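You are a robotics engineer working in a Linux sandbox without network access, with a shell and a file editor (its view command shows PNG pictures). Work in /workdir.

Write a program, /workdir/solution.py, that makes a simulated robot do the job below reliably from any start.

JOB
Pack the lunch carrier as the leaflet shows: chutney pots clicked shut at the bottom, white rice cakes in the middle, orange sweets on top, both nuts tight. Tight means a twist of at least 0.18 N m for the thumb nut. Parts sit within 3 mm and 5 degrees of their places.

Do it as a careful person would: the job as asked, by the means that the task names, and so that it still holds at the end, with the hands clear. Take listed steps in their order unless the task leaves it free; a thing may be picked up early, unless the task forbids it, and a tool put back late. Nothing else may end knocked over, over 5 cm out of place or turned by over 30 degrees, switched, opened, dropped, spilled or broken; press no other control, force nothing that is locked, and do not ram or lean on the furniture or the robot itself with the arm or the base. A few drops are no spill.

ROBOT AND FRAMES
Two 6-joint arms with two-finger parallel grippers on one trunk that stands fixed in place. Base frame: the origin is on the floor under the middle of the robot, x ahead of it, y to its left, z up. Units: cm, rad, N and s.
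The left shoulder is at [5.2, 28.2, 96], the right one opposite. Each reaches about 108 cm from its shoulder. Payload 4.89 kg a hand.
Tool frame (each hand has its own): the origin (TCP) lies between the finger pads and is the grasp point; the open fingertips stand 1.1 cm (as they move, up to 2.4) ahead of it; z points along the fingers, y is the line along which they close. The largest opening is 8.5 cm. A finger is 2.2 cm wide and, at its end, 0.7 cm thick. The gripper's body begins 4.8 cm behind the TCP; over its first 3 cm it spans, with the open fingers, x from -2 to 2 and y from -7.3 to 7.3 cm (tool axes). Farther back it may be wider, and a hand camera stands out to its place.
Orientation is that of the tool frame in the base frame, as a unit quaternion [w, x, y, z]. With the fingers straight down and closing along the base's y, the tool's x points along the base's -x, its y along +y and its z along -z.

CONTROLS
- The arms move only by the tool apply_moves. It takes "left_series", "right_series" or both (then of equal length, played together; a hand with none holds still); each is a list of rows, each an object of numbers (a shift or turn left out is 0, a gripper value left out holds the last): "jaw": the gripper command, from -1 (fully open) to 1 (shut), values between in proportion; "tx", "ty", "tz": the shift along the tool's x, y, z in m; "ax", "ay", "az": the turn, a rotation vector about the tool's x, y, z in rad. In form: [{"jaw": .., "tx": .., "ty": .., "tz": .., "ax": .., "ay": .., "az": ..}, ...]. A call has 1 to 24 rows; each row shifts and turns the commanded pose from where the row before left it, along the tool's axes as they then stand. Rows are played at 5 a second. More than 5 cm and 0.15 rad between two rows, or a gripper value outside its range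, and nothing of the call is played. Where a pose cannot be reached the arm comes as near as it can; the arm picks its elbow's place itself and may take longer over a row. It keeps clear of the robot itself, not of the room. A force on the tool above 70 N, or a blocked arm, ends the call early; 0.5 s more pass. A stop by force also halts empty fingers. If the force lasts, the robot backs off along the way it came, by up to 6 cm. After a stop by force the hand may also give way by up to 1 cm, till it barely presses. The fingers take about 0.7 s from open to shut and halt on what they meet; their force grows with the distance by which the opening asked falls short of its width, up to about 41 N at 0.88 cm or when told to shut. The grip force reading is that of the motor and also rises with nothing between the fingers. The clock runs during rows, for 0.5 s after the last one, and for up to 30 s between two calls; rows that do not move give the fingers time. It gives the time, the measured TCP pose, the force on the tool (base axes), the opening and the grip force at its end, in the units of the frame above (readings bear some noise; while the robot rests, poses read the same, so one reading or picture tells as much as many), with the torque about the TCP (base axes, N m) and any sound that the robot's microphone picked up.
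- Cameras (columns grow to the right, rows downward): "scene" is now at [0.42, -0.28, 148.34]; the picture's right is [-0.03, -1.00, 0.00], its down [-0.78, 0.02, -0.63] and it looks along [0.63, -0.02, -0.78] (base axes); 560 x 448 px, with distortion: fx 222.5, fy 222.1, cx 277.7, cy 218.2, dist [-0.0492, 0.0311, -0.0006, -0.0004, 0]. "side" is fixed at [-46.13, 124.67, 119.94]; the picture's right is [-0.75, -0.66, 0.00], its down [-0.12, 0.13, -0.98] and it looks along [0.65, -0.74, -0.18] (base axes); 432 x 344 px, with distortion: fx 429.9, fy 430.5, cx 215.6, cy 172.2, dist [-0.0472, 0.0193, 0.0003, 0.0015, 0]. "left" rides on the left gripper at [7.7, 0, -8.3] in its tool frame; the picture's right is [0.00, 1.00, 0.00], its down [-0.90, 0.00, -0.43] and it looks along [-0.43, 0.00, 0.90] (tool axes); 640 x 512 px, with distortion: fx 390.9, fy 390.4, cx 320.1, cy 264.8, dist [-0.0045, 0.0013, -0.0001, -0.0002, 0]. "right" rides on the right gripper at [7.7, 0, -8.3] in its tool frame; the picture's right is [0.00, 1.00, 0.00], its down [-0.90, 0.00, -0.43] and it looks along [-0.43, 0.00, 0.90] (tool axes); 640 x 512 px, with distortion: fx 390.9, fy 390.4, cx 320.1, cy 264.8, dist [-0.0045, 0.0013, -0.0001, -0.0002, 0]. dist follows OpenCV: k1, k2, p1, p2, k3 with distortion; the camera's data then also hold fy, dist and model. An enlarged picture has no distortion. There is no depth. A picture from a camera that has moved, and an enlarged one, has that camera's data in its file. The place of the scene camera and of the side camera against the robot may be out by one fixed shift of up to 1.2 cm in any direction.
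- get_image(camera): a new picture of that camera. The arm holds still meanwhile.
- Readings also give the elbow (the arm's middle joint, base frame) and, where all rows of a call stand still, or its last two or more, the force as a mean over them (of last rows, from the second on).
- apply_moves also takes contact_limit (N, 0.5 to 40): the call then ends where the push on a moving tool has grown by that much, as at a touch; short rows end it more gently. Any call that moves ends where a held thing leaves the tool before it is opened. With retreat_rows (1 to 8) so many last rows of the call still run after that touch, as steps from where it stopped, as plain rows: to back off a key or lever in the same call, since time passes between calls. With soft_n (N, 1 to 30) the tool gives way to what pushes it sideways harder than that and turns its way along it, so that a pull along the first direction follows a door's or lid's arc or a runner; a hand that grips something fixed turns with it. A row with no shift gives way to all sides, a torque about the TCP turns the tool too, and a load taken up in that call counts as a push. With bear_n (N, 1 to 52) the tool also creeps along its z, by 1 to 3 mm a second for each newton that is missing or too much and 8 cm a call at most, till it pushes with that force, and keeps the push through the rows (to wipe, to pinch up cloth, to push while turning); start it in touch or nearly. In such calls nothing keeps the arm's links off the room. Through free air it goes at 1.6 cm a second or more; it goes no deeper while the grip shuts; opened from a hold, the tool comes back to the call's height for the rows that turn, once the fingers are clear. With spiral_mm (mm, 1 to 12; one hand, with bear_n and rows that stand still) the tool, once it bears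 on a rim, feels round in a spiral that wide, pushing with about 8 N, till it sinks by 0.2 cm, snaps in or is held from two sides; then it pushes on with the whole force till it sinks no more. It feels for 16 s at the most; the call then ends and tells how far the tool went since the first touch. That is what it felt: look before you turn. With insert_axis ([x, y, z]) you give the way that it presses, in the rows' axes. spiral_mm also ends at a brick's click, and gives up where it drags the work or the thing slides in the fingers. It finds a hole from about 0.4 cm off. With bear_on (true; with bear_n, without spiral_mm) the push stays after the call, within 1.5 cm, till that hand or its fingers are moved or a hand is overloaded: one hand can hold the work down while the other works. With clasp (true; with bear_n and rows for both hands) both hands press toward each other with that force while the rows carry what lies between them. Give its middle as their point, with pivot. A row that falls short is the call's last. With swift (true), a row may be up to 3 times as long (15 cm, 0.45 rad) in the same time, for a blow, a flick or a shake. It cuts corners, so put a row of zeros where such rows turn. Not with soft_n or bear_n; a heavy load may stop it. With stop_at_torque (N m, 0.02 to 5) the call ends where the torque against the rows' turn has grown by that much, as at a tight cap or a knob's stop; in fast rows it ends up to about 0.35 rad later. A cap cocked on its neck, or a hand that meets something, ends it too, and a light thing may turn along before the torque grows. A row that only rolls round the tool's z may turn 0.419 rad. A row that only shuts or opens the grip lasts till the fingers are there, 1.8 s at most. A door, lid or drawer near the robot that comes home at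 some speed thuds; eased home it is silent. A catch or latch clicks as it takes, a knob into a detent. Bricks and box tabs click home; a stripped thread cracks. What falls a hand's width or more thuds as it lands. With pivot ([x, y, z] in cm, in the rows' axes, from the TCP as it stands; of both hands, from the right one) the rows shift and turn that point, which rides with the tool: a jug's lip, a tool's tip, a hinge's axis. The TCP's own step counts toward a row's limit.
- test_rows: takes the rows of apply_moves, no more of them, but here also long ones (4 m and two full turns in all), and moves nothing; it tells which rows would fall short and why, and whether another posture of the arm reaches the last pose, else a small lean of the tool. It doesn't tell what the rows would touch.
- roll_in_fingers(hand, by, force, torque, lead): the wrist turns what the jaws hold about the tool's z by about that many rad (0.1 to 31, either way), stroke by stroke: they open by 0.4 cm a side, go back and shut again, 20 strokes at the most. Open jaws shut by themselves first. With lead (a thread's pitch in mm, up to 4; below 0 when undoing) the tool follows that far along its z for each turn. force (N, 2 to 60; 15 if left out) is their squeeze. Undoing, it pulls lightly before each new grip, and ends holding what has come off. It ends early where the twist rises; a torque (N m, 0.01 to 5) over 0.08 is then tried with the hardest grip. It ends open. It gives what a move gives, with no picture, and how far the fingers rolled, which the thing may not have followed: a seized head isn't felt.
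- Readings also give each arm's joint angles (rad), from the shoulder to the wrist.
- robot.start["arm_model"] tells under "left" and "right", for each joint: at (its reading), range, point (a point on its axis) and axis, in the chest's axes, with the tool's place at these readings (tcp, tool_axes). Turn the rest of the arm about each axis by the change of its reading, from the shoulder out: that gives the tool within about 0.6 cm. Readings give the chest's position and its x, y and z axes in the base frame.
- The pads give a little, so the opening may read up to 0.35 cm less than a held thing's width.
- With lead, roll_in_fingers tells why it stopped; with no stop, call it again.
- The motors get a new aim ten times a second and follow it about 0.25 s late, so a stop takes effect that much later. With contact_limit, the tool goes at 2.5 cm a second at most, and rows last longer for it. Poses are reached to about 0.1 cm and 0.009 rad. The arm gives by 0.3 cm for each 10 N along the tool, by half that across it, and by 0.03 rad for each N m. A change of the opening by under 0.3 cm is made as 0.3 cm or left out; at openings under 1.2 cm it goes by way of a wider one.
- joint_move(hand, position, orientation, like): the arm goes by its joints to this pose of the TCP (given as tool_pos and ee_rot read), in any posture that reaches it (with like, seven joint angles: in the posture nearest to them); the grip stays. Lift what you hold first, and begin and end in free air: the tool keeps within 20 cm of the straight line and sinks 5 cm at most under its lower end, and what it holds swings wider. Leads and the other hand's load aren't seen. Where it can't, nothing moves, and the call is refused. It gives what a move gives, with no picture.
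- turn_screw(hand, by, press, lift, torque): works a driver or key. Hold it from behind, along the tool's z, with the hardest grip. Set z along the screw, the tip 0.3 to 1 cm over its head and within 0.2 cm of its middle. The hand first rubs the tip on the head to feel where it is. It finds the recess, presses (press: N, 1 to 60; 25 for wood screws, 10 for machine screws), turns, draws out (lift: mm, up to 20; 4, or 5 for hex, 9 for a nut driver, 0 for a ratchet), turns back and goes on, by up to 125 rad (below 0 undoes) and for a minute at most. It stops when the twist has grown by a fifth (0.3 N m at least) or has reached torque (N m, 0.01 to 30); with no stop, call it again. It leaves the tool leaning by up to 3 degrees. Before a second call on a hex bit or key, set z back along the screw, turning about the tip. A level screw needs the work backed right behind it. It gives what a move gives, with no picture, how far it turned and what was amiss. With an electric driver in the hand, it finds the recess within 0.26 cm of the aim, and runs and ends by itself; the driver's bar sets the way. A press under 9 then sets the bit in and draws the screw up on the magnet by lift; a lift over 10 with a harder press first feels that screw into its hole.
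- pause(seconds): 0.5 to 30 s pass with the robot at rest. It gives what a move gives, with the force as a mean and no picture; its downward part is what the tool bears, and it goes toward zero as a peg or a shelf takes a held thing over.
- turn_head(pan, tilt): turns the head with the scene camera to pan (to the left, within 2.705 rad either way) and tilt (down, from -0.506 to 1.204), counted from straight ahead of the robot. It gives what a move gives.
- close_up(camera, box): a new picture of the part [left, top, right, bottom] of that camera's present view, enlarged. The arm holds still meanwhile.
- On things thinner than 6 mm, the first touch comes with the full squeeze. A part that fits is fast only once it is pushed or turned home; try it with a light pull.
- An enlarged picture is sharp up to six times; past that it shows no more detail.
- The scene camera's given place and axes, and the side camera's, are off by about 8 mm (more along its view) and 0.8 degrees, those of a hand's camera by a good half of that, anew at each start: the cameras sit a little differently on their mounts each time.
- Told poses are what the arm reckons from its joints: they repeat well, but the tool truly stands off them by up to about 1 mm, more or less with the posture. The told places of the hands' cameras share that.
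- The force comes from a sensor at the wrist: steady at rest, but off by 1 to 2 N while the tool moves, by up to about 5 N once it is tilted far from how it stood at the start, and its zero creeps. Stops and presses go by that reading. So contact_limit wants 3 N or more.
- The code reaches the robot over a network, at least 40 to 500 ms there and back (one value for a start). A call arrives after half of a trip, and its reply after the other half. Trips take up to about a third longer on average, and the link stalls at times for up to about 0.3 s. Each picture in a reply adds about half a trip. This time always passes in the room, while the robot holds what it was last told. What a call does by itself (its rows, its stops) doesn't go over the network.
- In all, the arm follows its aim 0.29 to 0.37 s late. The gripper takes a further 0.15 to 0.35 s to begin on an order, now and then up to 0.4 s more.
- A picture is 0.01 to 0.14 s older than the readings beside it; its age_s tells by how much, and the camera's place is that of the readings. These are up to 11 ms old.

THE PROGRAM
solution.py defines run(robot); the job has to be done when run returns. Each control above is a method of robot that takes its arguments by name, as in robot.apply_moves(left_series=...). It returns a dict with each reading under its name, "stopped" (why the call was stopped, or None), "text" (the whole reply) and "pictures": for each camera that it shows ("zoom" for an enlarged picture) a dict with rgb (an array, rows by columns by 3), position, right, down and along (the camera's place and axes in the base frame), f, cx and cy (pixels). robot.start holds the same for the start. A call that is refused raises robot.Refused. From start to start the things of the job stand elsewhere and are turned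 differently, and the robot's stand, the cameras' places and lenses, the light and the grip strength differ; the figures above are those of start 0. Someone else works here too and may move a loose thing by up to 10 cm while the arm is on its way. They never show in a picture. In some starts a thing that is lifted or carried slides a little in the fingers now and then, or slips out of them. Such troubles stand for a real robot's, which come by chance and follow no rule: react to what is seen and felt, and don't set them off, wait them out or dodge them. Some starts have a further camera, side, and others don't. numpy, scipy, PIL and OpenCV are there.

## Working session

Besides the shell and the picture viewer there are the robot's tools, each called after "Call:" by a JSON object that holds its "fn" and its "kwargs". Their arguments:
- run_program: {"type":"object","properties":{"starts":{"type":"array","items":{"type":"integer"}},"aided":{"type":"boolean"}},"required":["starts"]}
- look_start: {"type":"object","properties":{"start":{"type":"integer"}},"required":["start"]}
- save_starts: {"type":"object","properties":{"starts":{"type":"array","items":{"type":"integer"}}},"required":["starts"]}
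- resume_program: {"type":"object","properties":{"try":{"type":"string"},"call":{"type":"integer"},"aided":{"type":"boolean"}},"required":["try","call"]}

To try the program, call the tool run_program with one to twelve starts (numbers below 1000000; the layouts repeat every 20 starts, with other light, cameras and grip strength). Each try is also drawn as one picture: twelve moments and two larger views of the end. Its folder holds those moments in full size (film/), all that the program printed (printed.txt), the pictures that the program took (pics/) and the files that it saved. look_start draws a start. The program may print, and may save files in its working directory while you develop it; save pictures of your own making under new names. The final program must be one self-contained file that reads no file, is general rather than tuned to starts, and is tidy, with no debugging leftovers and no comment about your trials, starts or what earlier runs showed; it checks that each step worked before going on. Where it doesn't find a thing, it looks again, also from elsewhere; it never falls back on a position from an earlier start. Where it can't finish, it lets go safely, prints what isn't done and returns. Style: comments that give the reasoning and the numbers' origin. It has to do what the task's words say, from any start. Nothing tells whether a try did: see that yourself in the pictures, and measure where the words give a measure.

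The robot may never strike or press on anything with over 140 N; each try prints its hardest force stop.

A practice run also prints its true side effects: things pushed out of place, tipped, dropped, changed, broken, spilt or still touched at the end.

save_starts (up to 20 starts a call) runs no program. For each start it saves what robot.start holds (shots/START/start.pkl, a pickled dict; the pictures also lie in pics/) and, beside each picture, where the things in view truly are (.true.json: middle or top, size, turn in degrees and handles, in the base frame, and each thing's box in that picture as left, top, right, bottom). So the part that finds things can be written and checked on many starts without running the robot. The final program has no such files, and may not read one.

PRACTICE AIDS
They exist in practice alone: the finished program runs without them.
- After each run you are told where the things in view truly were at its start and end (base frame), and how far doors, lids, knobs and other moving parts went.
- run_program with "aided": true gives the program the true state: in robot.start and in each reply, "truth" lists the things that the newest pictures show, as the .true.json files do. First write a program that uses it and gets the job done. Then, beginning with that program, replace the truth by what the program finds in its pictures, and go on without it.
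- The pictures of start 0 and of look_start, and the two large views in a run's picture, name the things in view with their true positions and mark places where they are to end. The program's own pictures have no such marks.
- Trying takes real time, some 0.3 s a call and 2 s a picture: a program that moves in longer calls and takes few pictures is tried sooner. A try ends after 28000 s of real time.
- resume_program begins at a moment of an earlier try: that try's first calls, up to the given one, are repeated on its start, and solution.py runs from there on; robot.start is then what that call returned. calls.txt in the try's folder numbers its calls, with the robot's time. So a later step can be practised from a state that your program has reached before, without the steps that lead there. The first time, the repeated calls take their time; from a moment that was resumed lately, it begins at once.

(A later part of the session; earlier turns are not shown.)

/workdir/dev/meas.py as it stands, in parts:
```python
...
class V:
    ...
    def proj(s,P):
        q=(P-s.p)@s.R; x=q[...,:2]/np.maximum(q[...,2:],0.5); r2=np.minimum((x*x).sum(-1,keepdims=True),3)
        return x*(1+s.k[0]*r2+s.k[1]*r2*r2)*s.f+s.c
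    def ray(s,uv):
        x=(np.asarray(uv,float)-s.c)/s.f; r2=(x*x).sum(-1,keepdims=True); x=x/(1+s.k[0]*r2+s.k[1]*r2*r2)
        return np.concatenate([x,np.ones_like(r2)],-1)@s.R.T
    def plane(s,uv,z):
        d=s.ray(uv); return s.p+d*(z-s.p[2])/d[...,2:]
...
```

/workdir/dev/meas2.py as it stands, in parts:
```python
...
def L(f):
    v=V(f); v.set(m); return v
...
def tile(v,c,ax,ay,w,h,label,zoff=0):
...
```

```bash
cd /workdir; cat > dev/meas3.py <<'EOF'
import sys; sys.path.insert(0,'dev')
exec(open('dev/meas2.py').read().split("r='runs/004")[0])
fs=sorted(glob.glob('runs/011_start0/pics/*zoom.png'))
t=[tile(V(f),[45,-15,111],None,Z,12,0,'',6) for f in fs]
f=sorted(glob.glob('runs/011_start0/pics/*left.png'))[-1]
t.append(tile(V(f),[45,-15,122],None,Z,20,0,'',17-20))
cv2.imwrite('tmp/m.png',cv2.resize(np.vstack([np.hstack(t[i:i+3]) for i in (0,3)])[:,:,::-1],None,fx=1.3,fy=1.3))
def tri(obs):
    A=np.zeros((3,3));b=np.zeros(3)
    for v,uv in obs:
        d=v.ray(uv);d/=np.linalg.norm(d);M=np.eye(3)-np.outer(d,d);A+=M;b+=M@v.p
    return np.linalg.solve(A,b).round(1)
a,b,c=[L('runs/006_start0/pics/%03d_right.png'%i) for i in (5,8,12)]
print('counter',tri([(a,(152,228)),(b,(195,297))]),tri([(a,(497,309)),(b,(545,286))]))
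print('leaflet top',tri([(a,(575,325)),(b,(578,301)),(c,(170,361))]),'bottom',tri([(a,(462,158)),(b,(429,155)),(c,(153,182))]),c.plane((403,130),74.3))
print('table corner',tri([(a,(177,136)),(b,(205,218))]))
print('kettle',tri([(a,(357,303)),(b,(407,310))]))
# tray: rim outline as two views see it on planes of several heights
for z in (74.6,75,75.4,75.8):
    for i in (63,67,74):
        v=L('runs/005_start0/pics/%03d_right.png'%i); im=cv2.GaussianBlur(v.rgb,(0,0),1).astype(float)+3
        mk=((np.log(im[...,0]/im[...,1])<-.15)&(np.log(im[...,2]/im[...,1])<.03)&(im[...,1]>70)).astype(np.uint8); mk=cv2.morphologyEx(mk,cv2.MORPH_OPEN,np.ones((5,5)))
        cs=max(cv2.findContours(mk,0,1)[0],key=cv2.contourArea)[:,0]
        r=cv2.minAreaRect(v.plane(cs,z)[:,:2].astype(np.float32)); print(z,i,np.round(r[0],2),np.round(r[1],2),round(r[2],1))
EOF
python3 dev/meas3.py
```

```text
counter [ 83.4 -52.2  90.4] [126.5  -7.9  91.1]
leaflet top [111.1  -0.  100.7] bottom [100.9 -10.6  74.9] [71.49067191 19.14286697 74.3       ]
table corner [ 82.4 -51.1  73.9]
kettle [122.7 -34.2  87.8]
74.6 63 [ 80.53 -29.74] [18.37 25.46] 47.6
74.6 67 [ 80.76 -29.94] [18.39 25.59] 47.7
74.6 74 [ 80.57 -30.11] [18.57 25.6 ] 47.8
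75 63 [ 80.52 -29.86] [18.09 25.08] 47.6
75 67 [ 80.57 -29.88] [18.11 25.2 ] 47.7
75 74 [ 80.57 -29.87] [18.3  25.23] 47.8
75.4 63 [ 80.51 -29.97] [17.81 24.69] 47.6
75.4 67 [ 80.38 -29.82] [17.83 24.81] 47.7
75.4 74 [ 80.56 -29.64] [18.04 24.87] 47.8
75.8 63 [ 80.51 -30.09] [17.53 24.3 ] 47.6
75.8 67 [ 80.19 -29.76] [17.55 24.42] 47.7
75.8 74 [ 80.55 -29.4 ] [17.77 24.5 ] 47.8
```

View /workdir/tmp/m.png

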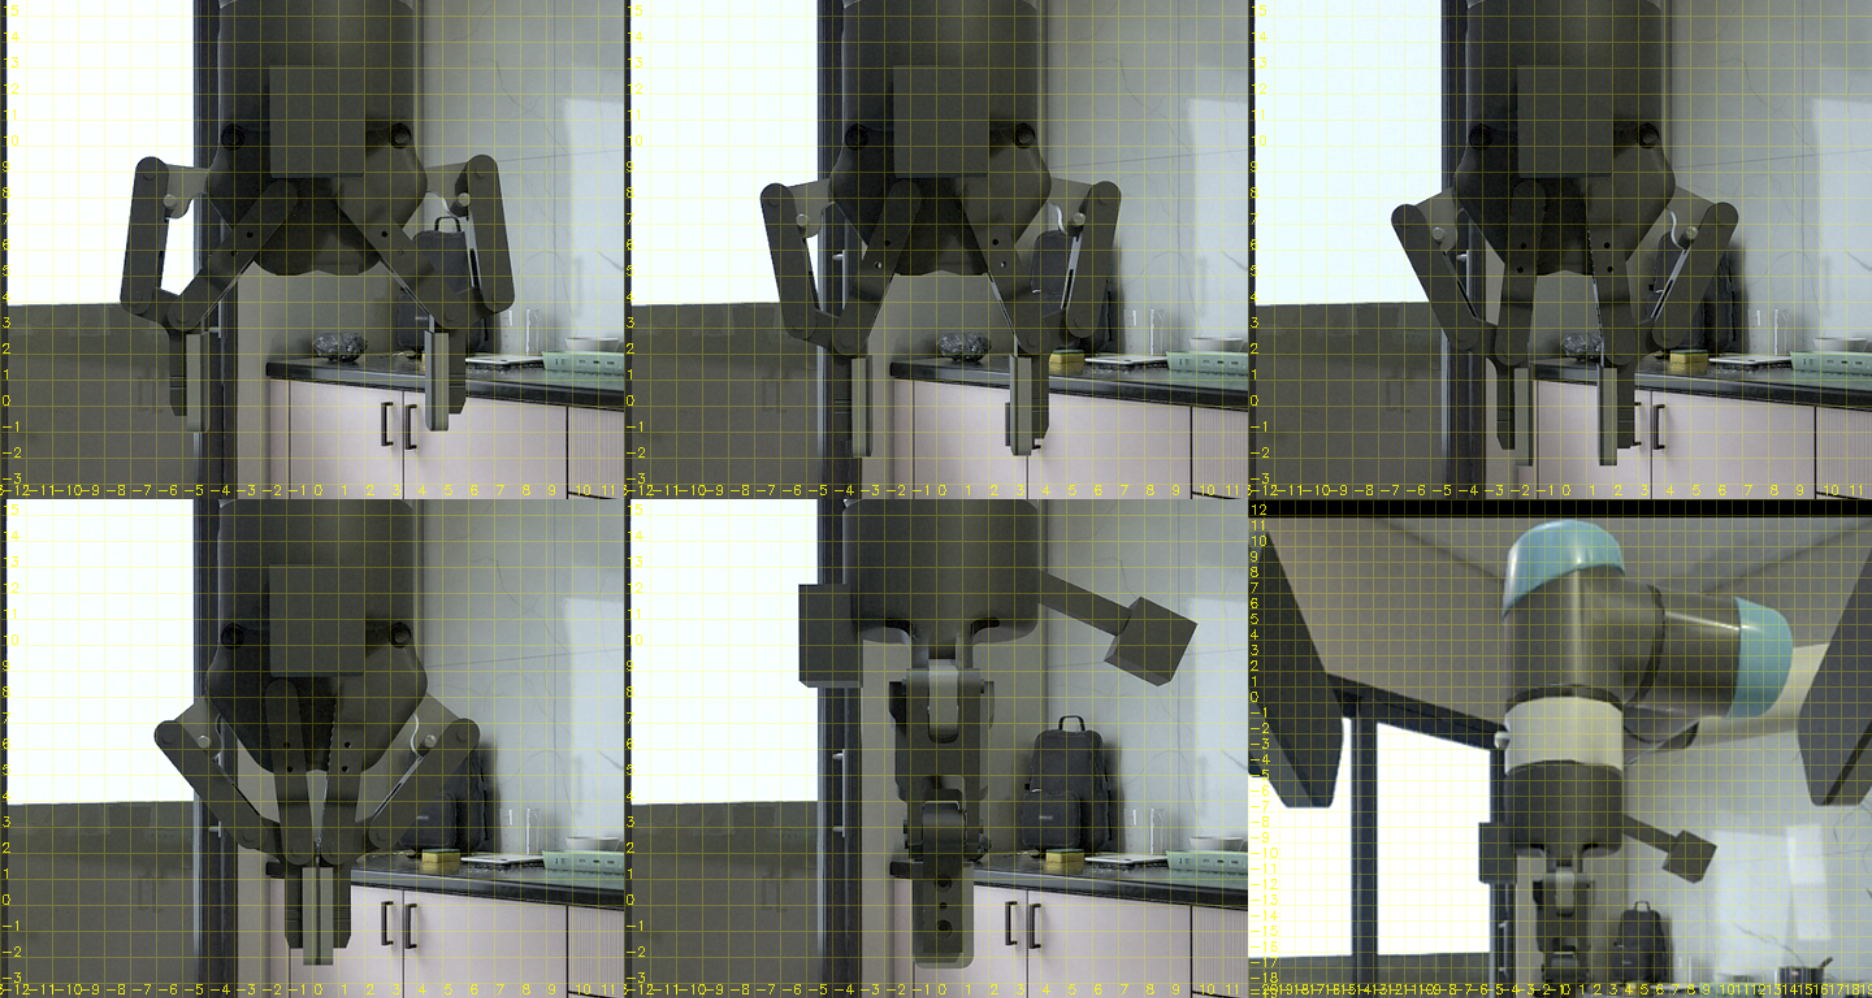

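View /workdir/tmp/m2.png

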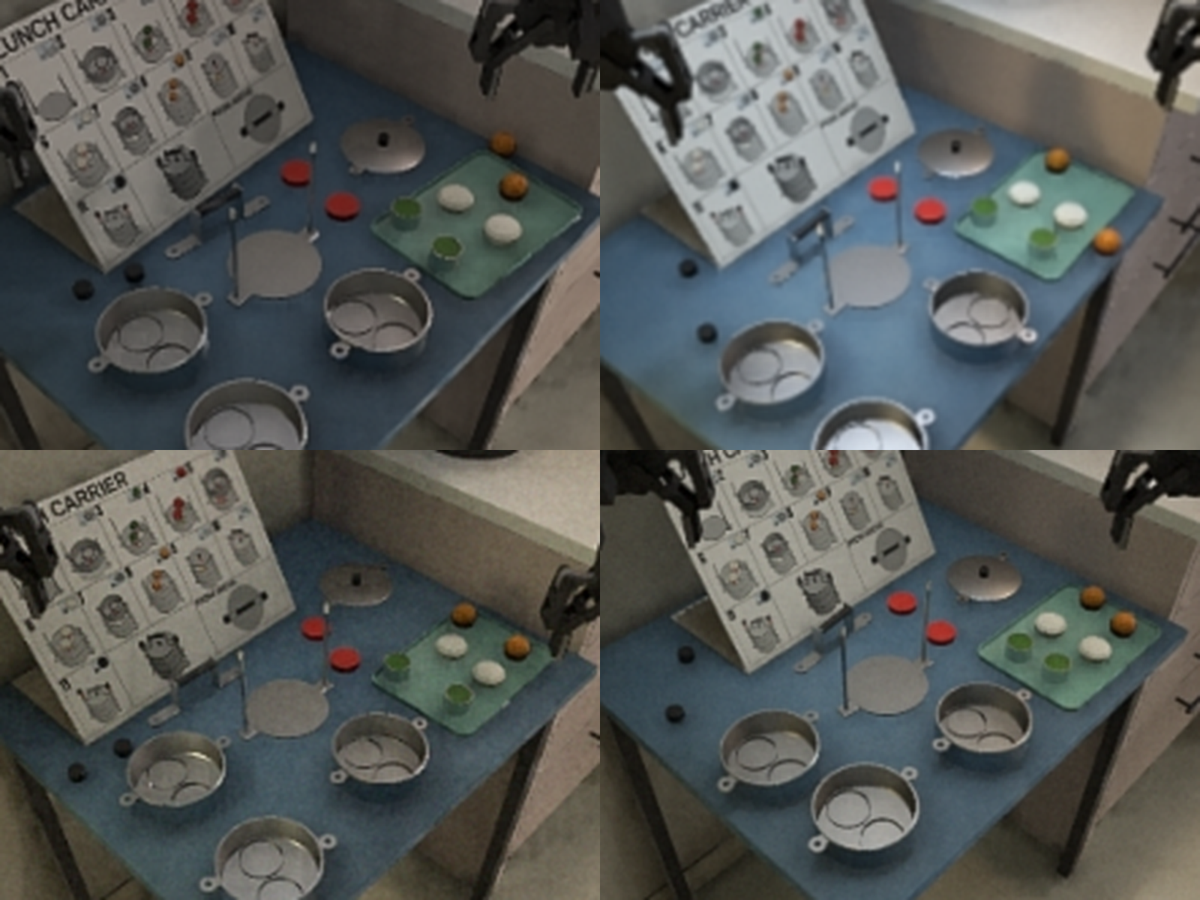

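```bash
cd /workdir; cat > dev/col.py <<'EOF'
import sys,pickle; sys.path.insert(0,'dev')
from meas import *
from collections import defaultdict
S=defaultdict(list)
for i in range(20):
    d=pickle.load(open(f'shots/{i}/start.pkl','rb')); line=f'{i} '
    for h in ('left','right'):
        q=d[h+'_ee_rot']; R=Rot.from_quat([*q[1:],q[0]]).as_matrix(); p=d['pictures'][h]
        v=V(f'shots/{i}/pics/000_{h}.png'); im=cv2.GaussianBlur(v.rgb.astype(np.float32),(0,0),2)+4
        u=np.log(im[...,0]/im[...,1]); w=np.log(im[...,2]/im[...,1])
        b=w-u; m=(b>np.percentile(b,88)-.15)&(im[...,1]>30)
        u0,w0=np.median(u[m]),np.median(w[m])
        g=v.rgb.astype(np.float32); nz=1.48*np.median(abs(g-cv2.GaussianBlur(g,(0,0),1.5))[m])
        line+=f"{(R.T@(p['position']-d[h+'_tool_pos'])).round(2)} {(R.T@p['along']).round(3)} tab {u0:.2f} {w0:.2f} G{np.median(im[...,1][m]):.0f} n{nz:.1f} | "
        for t in json.load(open(f'shots/{i}/pics/000_{h}.true.json'))['things']:
            c=v.proj(np.array([*t['centre'][:2],t['foot_top_z'][1]-.5]))
            if 5<c[0]<635 and 5<c[1]<505 and (c[1]<320 or abs(c[0]-320)<125):
                x,y=c.astype(int); S[t['name']].append((u[y,x]-u0-.36,w[y,x]-w0+.26,im[y,x,1]/np.median(im[...,1][m])))
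    print(line)
for k,a in S.items(): print(k,len(a),np.percentile(a,[0,15,50,85,100],axis=0).T.round(2).tolist())
EOF
python3 dev/col.py
```

```text
0 [ 7.8   0.01 -8.31] [-0.429 -0.     0.904] tab -0.31 0.20 G89 n1.2 | [ 7.55  0.   -8.17] [-0.43  -0.     0.903] tab -0.27 0.17 G88 n1.1 | 
1 [ 7.84  0.02 -8.32] [-0.43   0.002  0.903] tab -0.23 0.14 G68 n0.8 | [ 7.57 -0.02 -8.18] [-0.43   0.003  0.903] tab -0.12 0.09 G70 n0.9 | 
2 [ 7.82  0.03 -8.32] [-0.43  -0.     0.902] tab -0.22 0.13 G94 n2.2 | [ 7.56 -0.03 -8.2 ] [-0.429  0.001  0.904] tab -0.24 0.12 G82 n2.2 | 
3 [ 7.86  0.02 -8.33] [-0.431  0.001  0.902] tab -0.21 0.12 G69 n1.5 | [ 7.57 -0.   -8.14] [-0.431  0.001  0.902] tab -0.28 0.15 G64 n1.1 | 
4 [ 7.81  0.01 -8.3 ] [-0.43   0.     0.903] tab -0.18 0.14 G93 n1.9 | [ 7.57 -0.01 -8.16] [-0.43  -0.001  0.903] tab -0.23 0.14 G86 n1.5 | 
5 [ 7.81  0.04 -8.32] [-0.429 -0.001  0.903] tab -0.22 0.19 G102 n1.3 | [ 7.54 -0.01 -8.18] [-0.429  0.     0.903] tab -0.26 0.22 G90 n1.1 | 
6 [ 7.84  0.01 -8.3 ] [-0.43   0.002  0.903] tab -0.22 0.17 G116 n0.9 | [ 7.57 -0.01 -8.18] [-0.43   0.002  0.903] tab -0.29 0.21 G99 n1.8 | 
7 [ 7.83  0.02 -8.32] [-0.43   0.001  0.903] tab -0.21 0.17 G91 n0.9 | [ 7.54  0.   -8.19] [-0.429  0.001  0.903] tab -0.24 0.16 G93 n1.4 | 
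8 [ 7.81  0.03 -8.32] [-0.43  -0.002  0.903] tab -0.23 0.18 G89 n2.1 | [ 7.56  0.01 -8.18] [-0.43  -0.001  0.903] tab -0.26 0.16 G89 n1.3 | 
9 [ 7.83  0.02 -8.28] [-0.43   0.     0.903] tab -0.21 0.17 G111 n1.6 | [ 7.56  0.02 -8.16] [-0.43   0.     0.903] tab -0.23 0.19 G108 n1.9 | 
10 [ 7.81  0.   -8.3 ] [-0.429  0.     0.903] tab -0.18 0.03 G71 n0.8 | [ 7.58  0.   -8.16] [-0.43   0.     0.903] tab -0.22 0.07 G57 n1.0 | 
11 [ 7.84  0.02 -8.31] [-0.431  0.001  0.902] tab -0.21 0.06 G93 n0.9 | [ 7.56  0.01 -8.2 ] [-0.431  0.001  0.902] tab -0.18 0.07 G77 n0.9 | 
12 [ 7.82  0.   -8.3 ] [-0.43   0.001  0.903] tab -0.23 0.20 G105 n0.8 | [ 7.57 -0.04 -8.16] [-0.43   0.     0.903] tab -0.28 0.24 G95 n2.2 | 
13 [ 7.82  0.05 -8.29] [-0.432 -0.     0.902] tab -0.22 0.18 G105 n1.4 | [ 7.56  0.01 -8.2 ] [-0.43   0.001  0.903] tab -0.24 0.18 G110 n1.0 | 
14 [ 7.84  0.05 -8.3 ] [-0.43   0.     0.903] tab -0.16 0.10 G81 n2.0 | [ 7.47  0.   -8.02] [-0.431  0.001  0.902] tab -0.20 0.10 G82 n1.0 | 
15 [ 7.86  0.01 -8.3 ] [-0.431 -0.     0.902] tab -0.22 0.06 G97 n0.8 | [ 7.56 -0.03 -8.19] [-0.43   0.     0.903] tab -0.28 0.11 G64 n1.4 | 
16 [ 7.8  -0.01 -8.3 ] [-0.431  0.001  0.902] tab -0.20 0.13 G85 n1.1 | [ 7.57 -0.02 -8.18] [-0.431  0.001  0.902] tab -0.23 0.14 G70 n1.4 | 
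17 [ 7.79  0.01 -8.33] [-0.43  -0.001  0.903] tab -0.24 0.14 G103 n2.4 | [ 7.54 -0.03 -8.14] [-0.431 -0.001  0.903] tab -0.32 0.19 G59 n1.0 | 
18 [ 7.81  0.01 -8.29] [-0.43   0.001  0.903] tab -0.21 0.07 G75 n0.8 | [ 7.56 -0.03 -8.19] [-0.43   0.     0.903] tab -0.28 0.09 G70 n0.9 | 
19 [ 7.84  0.02 -8.29] [-0.43  -0.001  0.903] tab -0.23 0.19 G101 n1.0 | [ 7.57  0.02 -8.19] [-0.431 -0.001  0.902] tab -0.34 0.26 G91 n2.5 | 
lunch tin 44 [[-0.21, -0.18, -0.15, -0.13, -0.08], [-0.0, 0.07, 0.13, 0.17, 0.21], [1.19, 1.54, 2.1, 2.55, 2.92]]
thumb nut 40 [[-0.22, -0.2, -0.17, -0.15, -0.12], [0.03, 0.13, 0.15, 0.19, 0.21], [0.33, 0.45, 0.58, 0.81, 1.09]]
chutney pot 38 [[-0.54, -0.51, -0.47, -0.39, -0.29], [-0.69, -0.58, -0.47, -0.25, -0.06], [1.06, 1.1, 1.15, 1.29, 1.57]]
rice cake 40 [[-0.12, -0.12, -0.11, -0.09, -0.09], [0.0, 0.01, 0.03, 0.04, 0.06], [1.82, 1.94, 2.11, 2.28, 2.51]]
sweet ball 37 [[0.14, 0.3, 0.34, 0.38, 0.4], [-1.1, -0.94, -0.81, -0.59, -0.31], [0.79, 0.96, 1.08, 1.25, 1.66]]
carrier lid 11 [[-0.14, -0.13, -0.11, -0.1, -0.08], [0.04, 0.07, 0.09, 0.11, 0.11], [0.23, 0.29, 0.4, 0.56, 0.77]]
pot lid 21 [[0.71, 0.96, 0.98, 1.01, 1.02], [-0.01, 0.01, 0.03, 0.05, 0.05], [0.55, 0.58, 0.6, 0.64, 0.92]]
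carrier handle 13 [[-0.31, -0.23, -0.15, -0.13, -0.1], [0.08, 0.12, 0.14, 0.18, 0.24], [0.4, 0.44, 0.58, 0.74, 1.1]]
```

```bash
cd /workdir && ls && ls dev runs shots | head -80 && cat dev/base0.py && cat dev/mont.py
```

```text
dev
pics
runs
shots
solution.py
start0
tmp
dev:
base0.py
col.py
meas.py
meas2.py
meas3.py
mont.py

runs:
002_start0
003_start0
004_start0
005_start0
006_start0
007_start0
008_start0
009_start0
010_start0
011_start0

shots:
0
1
10
11
12
13
14
15
16
17
18
19
2
3
4
5
6
7
8
9
import numpy as np, pickle
from scipy.spatial.transform import Rotation as Rot

def down(yaw, tilt=0.0):
    """tool pointing down; yaw 0: camera on the robot's side, looking along +x. tilt>0 leans the fingers forward"""
    R0 = np.array([[-1,0,0],[0,1,0],[0,0,-1.0]])
    return Rot.from_euler('z', yaw).as_matrix() @ Rot.from_euler('y', -tilt).as_matrix() @ R0

class Bot:
    def __init__(s, robot):
        s.r = robot; s.last = robot.start; s.cmd={}
    def note(s, r):
        if 'left_tool_pos' in r: s.last = r
        return r
    def pose(s, h):
        q = s.last[h+'_ee_rot']
        return np.array(s.last[h+'_tool_pos']), Rot.from_quat([q[1],q[2],q[3],q[0]]).as_matrix()
    def rows(s, p0, R0, p1, R1, step=4.0, astep=0.14, jaw=None):
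        rv = Rot.from_matrix(R0.T@R1).as_rotvec()
        n = int(max(1, np.ceil(np.linalg.norm(p1-p0)/step), np.ceil(np.linalg.norm(rv)/astep)))
        out=[]; R=R0
        for i in range(n):
            t = R.T@(p1-p0)/n/100
            row = dict(tx=t[0],ty=t[1],tz=t[2],ax=rv[0]/n,ay=rv[1]/n,az=rv[2]/n)
            if jaw is not None: row['jaw']=jaw
            out.append({k:float(v) for k,v in row.items()})
            R = R@Rot.from_rotvec(rv/n).as_matrix()
        return out
    def go(s, h, p=None, R=None, step=4.0, jaw=None, astep=0.14, **kw):
        p0,R0 = s.cmd.get(h) or s.pose(h)
        p = p0 if p is None else np.array(p,float); R = R0 if R is None else R
        rows = s.rows(p0,R0,p,R,step,astep,jaw=jaw)
        for i in range(0,len(rows),24):
            r = s.note(s.r.apply_moves(**{h+'_series':rows[i:i+24]}, **kw))
            if r['stopped']:
                break
        s.cmd[h]=None if (r['stopped'] or 'out of reach' in r['text']) else (p,R)
        return r
    def play(s,h,rows,**kw):
        if any(set(r)-{'jaw'} for r in rows): s.cmd[h]=None
        return s.note(s.r.apply_moves(**{h+'_series':rows}, **kw))
    def show(s,h,tag=''):
        r=s.last
        std={'stopped','text','time','truth','pictures','chest position','chest axes','head pan, tilt'}
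        extra={k:v for k,v in r.items() if k not in std and not k.startswith('left_') and not k.startswith('right_') and 'joints allow' not in k and 'stopped' not in k}
        print(tag, 't',r['time'], r[h+'_tool_pos'], r[h+'_ee_rot'], 'F', r[h+'_ft_force'], 'M', r[h+'_moment'], 'w', r[h+'_grip_width'], 'g', r[h+'_gripper_force'], (r['stopped'] or '')[:70], extra or '')
    def zoom_at(s, cam, P, half):
        pic = s.r.get_image(camera=cam)['pictures'][cam]
        out=[]
        for p in np.atleast_2d(P):
            d = p-pic['position']; z = d@pic['along']
            u = pic['cx']+pic['f']*(d@pic['right'])/z; v = pic['cy']+pic['f']*(d@pic['down'])/z
            hw = pic['f']*half/z
            H,W=pic['rgb'].shape[:2]
            box=[max(0,u-hw*1.25),max(0,v-hw),min(W,u+hw*1.25),min(H,v+hw)]
            try: out.append(s.r.close_up(camera=cam, box=[int(b) for b in box])['pictures']['zoom'])
            except s.r.Refused as e: print('refused', e, box)
        return out
    def view(s, h, target, yaw, tilt, dist):
        R = down(yaw, tilt)
        along = R@np.array([-0.43,0,0.903])
        cam = np.array(target)-along*dist
        p = cam - R@np.array([7.7,0,-8.3])
        r = s.go(h,p,R); s.show(h,'view')
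        return r

def things(truth, name):
    T = truth['things'] if isinstance(truth,dict) and 'things' in truth else truth
    return [t for t in T if t['name']==name]

def tip(w): return 1.05+np.sqrt(5.715**2-(w/2-0.49)**2)-4.3
def J(w): return float(np.clip(1-w/4.255,-1,1))
def near(robot,name,p):
    T=robot.close_up(camera='scene',box=[235,150,325,222])['truth']
    T=[t for t in T if t['name']==name]
    t=min(T,key=lambda t:np.linalg.norm(np.array(t['centre'])-p)) if T else None
    print('   truth',t and (t['name'],t['centre'],t['yaw'],t['tilt'],t['foot_top_z']))
    return t
d=np.radians
Z=np.array([0,0,1.])

def fine(b,h,p,R,n=2):
    for i in range(n):
        b.go(h,p,R)
        q,Q=b.pose(h); print('   fine',(q-p).round(2),Rot.from_matrix(Q@R.T).as_rotvec().round(4))
import sys
from PIL import Image, ImageDraw
# usage: mont.py out cols scale rot files...
out,cols,scale,rot=sys.argv[1],int(sys.argv[2]),float(sys.argv[3]),int(sys.argv[4])
fs=sys.argv[5:]
ims=[Image.open(f).convert('RGB').rotate(rot) for f in fs]
w=int(max(i.width for i in ims)*scale);h=int(max(i.height for i in ims)*scale)
rows=(len(ims)+cols-1)//cols
W=Image.new('RGB',(cols*w,rows*h))
for k,(f,i) in enumerate(zip(fs,ims)):
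    i=i.resize((int(i.width*scale),int(i.height*scale)),Image.LANCZOS)
    ImageDraw.Draw(i).text((3,3),'/'.join(f.split('/')[-3::2]),fill=(255,255,0))
    W.paste(i,((k%cols)*w,(k//cols)*h))
W.save(out)
```

View /workdir/start0/pics/000_scene.png

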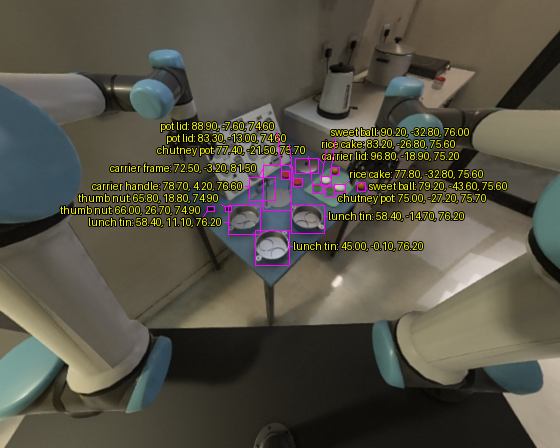

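```bash
cd /workdir && cat dev/meas.py; cat shots/0/pics/000_scene.true.json | head -c 3000; ls shots/0 shots/0/pics
```

```text
import numpy as np, cv2, json, glob, sys
from scipy.spatial.transform import Rotation as Rot
from scipy.optimize import least_squares
from scipy.ndimage import map_coordinates
class V:
    def __init__(s,f):
        j=json.load(open(f[:-4]+'.json')); s.name=f
        s.rgb=cv2.imread(f)[:,:,::-1].copy()
        s.p0=np.array(j['position']); M=np.column_stack([j['right'],j['down'],j['along']]); u,_,vt=np.linalg.svd(M); s.R0=u@vt
        s.f=np.array([j['f'],j.get('fy',j['f'])]); s.c=np.array([j['cx'],j['cy']]); s.k=j.get('dist',[0]*5)
        im=s.rgb.astype(np.float32)
        s.ch=np.dstack([im.mean(2),1.5*(im[...,2]-im[...,0]),1.5*(im[...,1]-(im[...,0]+im[...,2])/2)])
        s.ch=cv2.GaussianBlur(s.ch,(0,0),0.6)
        s.set(np.zeros(6))
    def set(s,m,e=np.zeros(3)):
        s.p=s.p0+s.R0@m[:3]+e; s.R=s.R0@Rot.from_rotvec(m[3:]).as_matrix()
    def proj(s,P):
        q=(P-s.p)@s.R; x=q[...,:2]/np.maximum(q[...,2:],0.5); r2=np.minimum((x*x).sum(-1,keepdims=True),3)
        return x*(1+s.k[0]*r2+s.k[1]*r2*r2)*s.f+s.c
    def ray(s,uv):
        x=(np.asarray(uv,float)-s.c)/s.f; r2=(x*x).sum(-1,keepdims=True); x=x/(1+s.k[0]*r2+s.k[1]*r2*r2)
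        return np.concatenate([x,np.ones_like(r2)],-1)@s.R.T
    def plane(s,uv,z):
        d=s.ray(uv); return s.p+d*(z-s.p[2])/d[...,2:]
    def ortho(s,c,ax,ay,w,h,res):
        X,Y=np.meshgrid(np.arange(-w,w,res),np.arange(h,-h,-res))
        uv=s.proj(np.array(c)+X[...,None]*ax+Y[...,None]*ay).astype(np.float32)
        return cv2.remap(s.rgb,uv[...,0],uv[...,1],cv2.INTER_CUBIC)
def arc(cx,cy,z,r,a0=0,a1=360,n=24):
    a=np.radians(a0+(a1-a0)*(np.arange(n)+.5)/n)
    return np.stack([cx+r*np.cos(a),cy+r*np.sin(a),z+0*a,-np.sin(a),np.cos(a),0*a],1)
def seg(a,b,n=5):
    a,b=np.array(a,float),np.array(b,float); t=(np.arange(n)+.5)/n
    return np.hstack([a+t[:,None]*(b-a),np.tile((b-a)/np.linalg.norm(b-a),(n,1))])
def eyes(e,z,ro,ri):
    return [arc(e,0,z,ro,-120,120,16),arc(-e,0,z,ro,60,300,16),arc(e,0,z,ri,n=12),arc(-e,0,z,ri,n=12)]
G=dict(tR=6.2,tz=4.3,e=7.4,ez=4.2,eo=1.0,ei=0.4,fR=6.0,fz=0.4,ft=8.35,fw=1.05,lR=6.25,lz=0.5,lez=0.7,hz=0.4,ho=1.1,hi=0.4,pR=2.0,pz=3.1)
def model(k,g):
    if k=='tin': return np.vstack([arc(0,0,g['tz'],g['tR'],10,170,40),arc(0,0,g['tz'],g['tR'],190,350,40)]+eyes(g['e'],g['ez'],g['eo'],g['ei']))
    if k=='lid': return np.vstack([arc(0,0,g['lz'],g['lR'],10,170,40),arc(0,0,g['lz'],g['lR'],190,350,40)]+eyes(g['e'],g['lez'],g['eo'],g['ei']))
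    if k=='handle': return np.vstack(eyes(g['e'],g['hz'],g['ho'],g['hi']))
    if k=='pot': return arc(0,0,g['pz'],g['pR'],n=30)
    if k=='frame':
        z=g['fz'];t=g['ft'];w=g['fw']
        return np.vstack([arc(0,0,z,g['fR'],14,166,40),arc(0,0,z,g['fR'],194,346,40)]+[seg(*q) for s in (1,-1) for q in [([s*6.2,w,z],[s*8.2,w,z]),([s*6.2,-w,z],[s*8.2,-w,z]),([s*t,-.9,z],[s*t,.9,z])]])
def place(M,pose,tz):
    R=Rot.from_euler('z',pose[2]).as_matrix()
    return M[:,:3]@R.T+[pose[0],pose[1],tz], M[:,3:]@R.T
def visible(v,uv):
    H,W=v.rgb.shape[:2]
    ok=(uv[:,0]>8)&(uv[:,0]<W-8)&(uv[:,1]>8)&(uv[:,1]<H-8)
    if 'zoom' not in v.name: ok&=~((uv[:,1]>325)&(abs(uv[:,0]-315)>135))
    return ok
def profile(v,uv,n,w,step=0.25):
    s=np.arange(-w-1,w+1.01,step); q=(uv[:,None]+s[None,:,None]*n[:,None]).astype(np.float32)
    pr=cv2.remap(v.ch,q[...,0],q[...,1],cv2.INTER_CUBIC)
    k=int(round(0.5/step)); g=np.linalg.norm(pr[:,2*k:]-pr[:,:-2*k],axis=2)
    return s[k:-k],g
def normals(v,P,T):
    uv=v.proj(P); t=v.proj(P+0.01*T)-uv; t/=np.linalg.norm(t,axis=1,keepdims=True)+1e-12
    return uv,np.stack([t[:,1],-t[:,0]],1)
if __name__=='__main__':
    vs=[V(f) for f in sorted(glob.glob('runs/005_start0/pics/*right.png'))[1:25]]
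    d=np.radians
    obj=[('tin',58.4,-14.7,d(44)),('tin',45,-.1,d(-42)),('tin',58.4,11.1,d(-41)),('frame',72.5,-3.2,d(-44)),('lid',96.8,-18.9,d(-46)),('handle',78.7,4.2,d(-43)),('pot',75,-27.2,0),('pot',77.4,-21.5,0)]
    keys=list(G); no=len(obj); nv=len(vs)
    x=np.r_[np.zeros(6),np.array([o[1:] for o in obj]).ravel(),[G[k] for k in keys],np.zeros(3*nv)]; x0=x.copy()
    def un(x):
        g=dict(zip(keys,x[6+3*no:])); e=x[-3*nv:].reshape(-1,3)
        for v,ee in zip(vs,e): v.set(x[:6],ee)
        L=[place(model(o[0],g),x[6+3*i:9+3*i],74.0) for i,o in enumerate(obj)]
        return np.vstack([l[0] for l in L]),np.vstack([l[1] for l in L]),g
    for it,w in enumerate([14,10,8,6,4,3,2,2,1.5,1.5,1.5,1.5]):
        P,T,g=un(x); ob=[]
        for v in vs:
            uv,n=normals(v,P,T); i=np.flatnonzero(visible(v,uv)); s,gr=profile(v,uv[i],n[i],w)
            b=gr.argmax(1); ok=(gr.max(1)>5)&(b>0)&(b<len(s)-1)
            ob.append((i[ok],(uv[i]+s[b][:,None]*n[i])[ok],n[i][ok]))
        free=it>5
        sig=np.r_[[1]*3,[.05]*3,[.03,.03,.01]*no,[.3 if free else .001]*len(keys),[.01 if free else .0005]*(3*nv)]
        def res(x):
            P,T,g=un(x)
            return np.concatenate([((v.proj(P[i])-q)*n).sum(1) for v,(i,q,n) in zip(vs,ob)])
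        for _ in range(2):
            r=res(x); J=np.stack([(res(x+1e-5*np.eye(len(x))[k])-r)/1e-5 for k in range(len(x))],1)
            dx=np.zeros(len(x))
            for _ in range(8):
                W=1/(1+((r+J@dx)/(w/3))**2)
                dx=np.linalg.solve(J.T@(J*W[:,None])+np.diag(1/sig**2),-J.T@(W*r)-(x-x0)/sig**2)
            x=x+dx
        print(it,len(r),np.median(abs(res(x))).round(3),x[:3].round(3),np.degrees(x[3:6]).round(3))
    P,T,g=un(x); print({k:round(float(a),3) for k,a in g.items()})
    print((x[6:6+3*no].reshape(-1,3)*[1,1,57.3]).round(2)); print(x[-3*nv:].reshape(-1,3).round(3).T)
    np.save('tmp/mount0.npy',x[:6+3*no])
    ims=[]
    for v in [vs[4],vs[9],vs[16],vs[21]]:
        im=cv2.resize(v.rgb,None,fx=1.5,fy=1.5)
        for q in v.proj(P): cv2.circle(im,tuple(int(a) for a in np.clip(((q+.5)*1.5),-99,9999)),0,(255,255,0),-1)
        ims.append(im)
    cv2.imwrite('tmp/m.png',np.vstack([np.hstack(ims[:2]),np.hstack(ims[2:])])[:,:,::-1])
{"time_s": 0.0, "things": [{"name": "carrier frame", "centre": [72.5, -3.2, 81.5], "size": [16.8, 12.0, 14.9], "yaw": -44.0, "tilt": 0, "foot_top_z": [74.0, 88.9], "box": [263, 165, 291, 210]}, {"name": "lunch tin", "centre": [58.4, -14.7, 76.2], "size": [16.8, 12.4, 4.4], "yaw": 44.0, "tilt": 0, "foot_top_z": [74.0, 78.4], "box": [291, 205, 324, 233]}, {"name": "lunch tin", "centre": [45.0, -0.1, 76.2], "size": [16.8, 12.4, 4.4], "yaw": -42.0, "tilt": 0, "foot_top_z": [74.0, 78.4], "box": [255, 230, 289, 265]}, {"name": "lunch tin", "centre": [58.4, 11.1, 76.2], "size": [16.8, 12.4, 4.4], "yaw": -41.0, "tilt": 0, "foot_top_z": [74.0, 78.4], "box": [228, 205, 260, 234]}, {"name": "carrier lid", "centre": [96.8, -18.9, 75.2], "size": [16.8, 12.5, 2.4], "yaw": -46.0, "tilt": 0, "foot_top_z": [74.0, 76.4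], "box": [295, 158, 318, 173]}, {"name": "carrier handle", "centre": [78.7, 4.2, 76.6], "size": [17.0, 2.2, 5.3], "yaw": -43.0, "tilt": 0, "foot_top_z": [74.0, 79.3], "box": [249, 177, 275, 200]}, {"name": "chutney pot", "centre": [75.0, -27.2, 75.7], "size": [4.0, 4.0, 2.7], "yaw": -43.0, "tilt": 0, "foot_top_z": [74.4, 77.1], "box": [325, 186, 334, 196]}, {"name": "rice cake", "centre": [77.8, -32.8, 75.6], "size": [4.8, 4.7, 2.4], "yaw": 138.0, "tilt": 0, "foot_top_z": [74.4, 76.8], "box": [334, 184, 345, 192]}, {"name": "sweet ball", "centre": [79.2, -43.6, 75.6], "size": [4.2, 4.1, 3.3], "yaw": 32.0, "tilt": 0, "foot_top_z": [74.0, 77.3], "box": [357, 182, 365, 191]}, {"name": "chutney pot", "centre": [77.4, -21.5, 75.7], "size": [4.0, 4.0, 2.7], "yaw": 138.0, "tilt": 0, "foot_top_z": [74.4, 77.1], "box": [312, 184, 322, 193]}, {"name": "rice cake", "centre": [83.2, -26.8, 75.6], "size": [4.8, 4.7, 2.4], "yaw": 138.0, "tilt": 0, "foot_top_z": [74.4, 76.8], "box": [321, 176, 331, 185]}, {"name": "sweet ball", "centre": [90.2, -32.8, 76.0], "size": [4.2, 4.1, 3.3], "yaw": -122.0, "tilt": 0, "foot_top_z": [74.4, 77.7], "box": [331, 167, 339, 175]}, {"name": "pot lid", "centre": [83.3, -13.0, 74.6], "size": [4.6, 4.6, 1.2], "yaw": 128.0, "tilt": 0, "foot_top_z": [74.0, 75.2], "box": [293, 178, 302, 186]}, {"name": "thumb nut", "centre": [66.0, 26.7, 74.9], "size": [2.6, 2.6, 1.9], "yaw": -93.0, "tilt": 0, "foot_top_z": [74.0, 75.9], "box": [207, 206, 214, 211]}, {"name": "pot lid", "centre": [88.9, -7.6, 74.6], "size": [4.6, 4.6, 1.2], "yaw": 161.0, "tilt": 0, "foot_top_z": [74.0, 75.2], "box": [281, 171, 289, 179]}, {"name": "thumb nut", "centre": [65.8, 18.8, 74.9], "size": [2.6, 2.6, 1.9], "yaw": 71.0, "tilt": 0, "foot_top_z": [74.0, 75.9], "box": [225, 206, 231, 211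]}]}shots/0:
pics
start.pkl

shots/0/pics:
000_left.json
000_left.png
000_left.true.json
000_right.json
000_right.png
000_right.true.json
000_scene.json
000_scene.png
000_scene.true.json
000_side.json
000_side.png
000_side.true.json
```

```bash
cd /workdir && cat > dev/map.py <<'E'
import json,glob,numpy as np,cv2
def truth(s):
    T=[]
    for f in glob.glob(f'shots/{s}/pics/*.true.json'):
        for t in json.load(open(f))['things']:
            if not any(t['name']==u['name'] and np.linalg.norm(np.subtract(t['centre'],u['centre']))<.3 for u in T): T.append(t)
    return T
if __name__=='__main__':
    ims=[]
    col={'carrier frame':(0,0,0),'lunch tin':(128,128,128),'carrier lid':(255,0,0),'carrier handle':(255,0,255),'chutney pot':(0,160,0),'rice cake':(200,200,0),'sweet ball':(0,140,255),'pot lid':(0,0,255),'thumb nut':(0,0,0)}
    for s in range(20):
        im=np.full((330,400,3),255,np.uint8); k=3.6
        P=lambda x,y:(int(200-y*k),int(330-(x-25)*k))
        T=truth(s)
        for t in T:
            x,y,_=t['centre']; c=col.get(t['name'],(0,255,255))
            cv2.circle(im,P(x,y),int(t['size'][1]/2*k),c,1)
            if t['size'][0]>10:
                a=np.radians(t['yaw']); cv2.line(im,P(x+8.4*np.cos(a),y+8.4*np.sin(a)),P(x-8.4*np.cos(a),y-8.4*np.sin(a)),c,1)
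        cv2.drawMarker(im,P(75,0),(0,0,0)); cv2.putText(im,f'{s} n={len(T)}',(3,15),0,.5,(0,0,0)); im[-1]=0; im[:,-1]=0
        ims.append(im)
    cv2.imwrite('tmp/map.png',np.vstack([np.hstack(ims[i:i+5]) for i in range(0,20,5)]))
E
python3 dev/map.py; python3 dev/mont.py tmp/m.png 5 0.7 0 $(for i in $(seq 0 19); do echo shots/$i/pics/000_scene.png; done)
```

```text
(no output)
```

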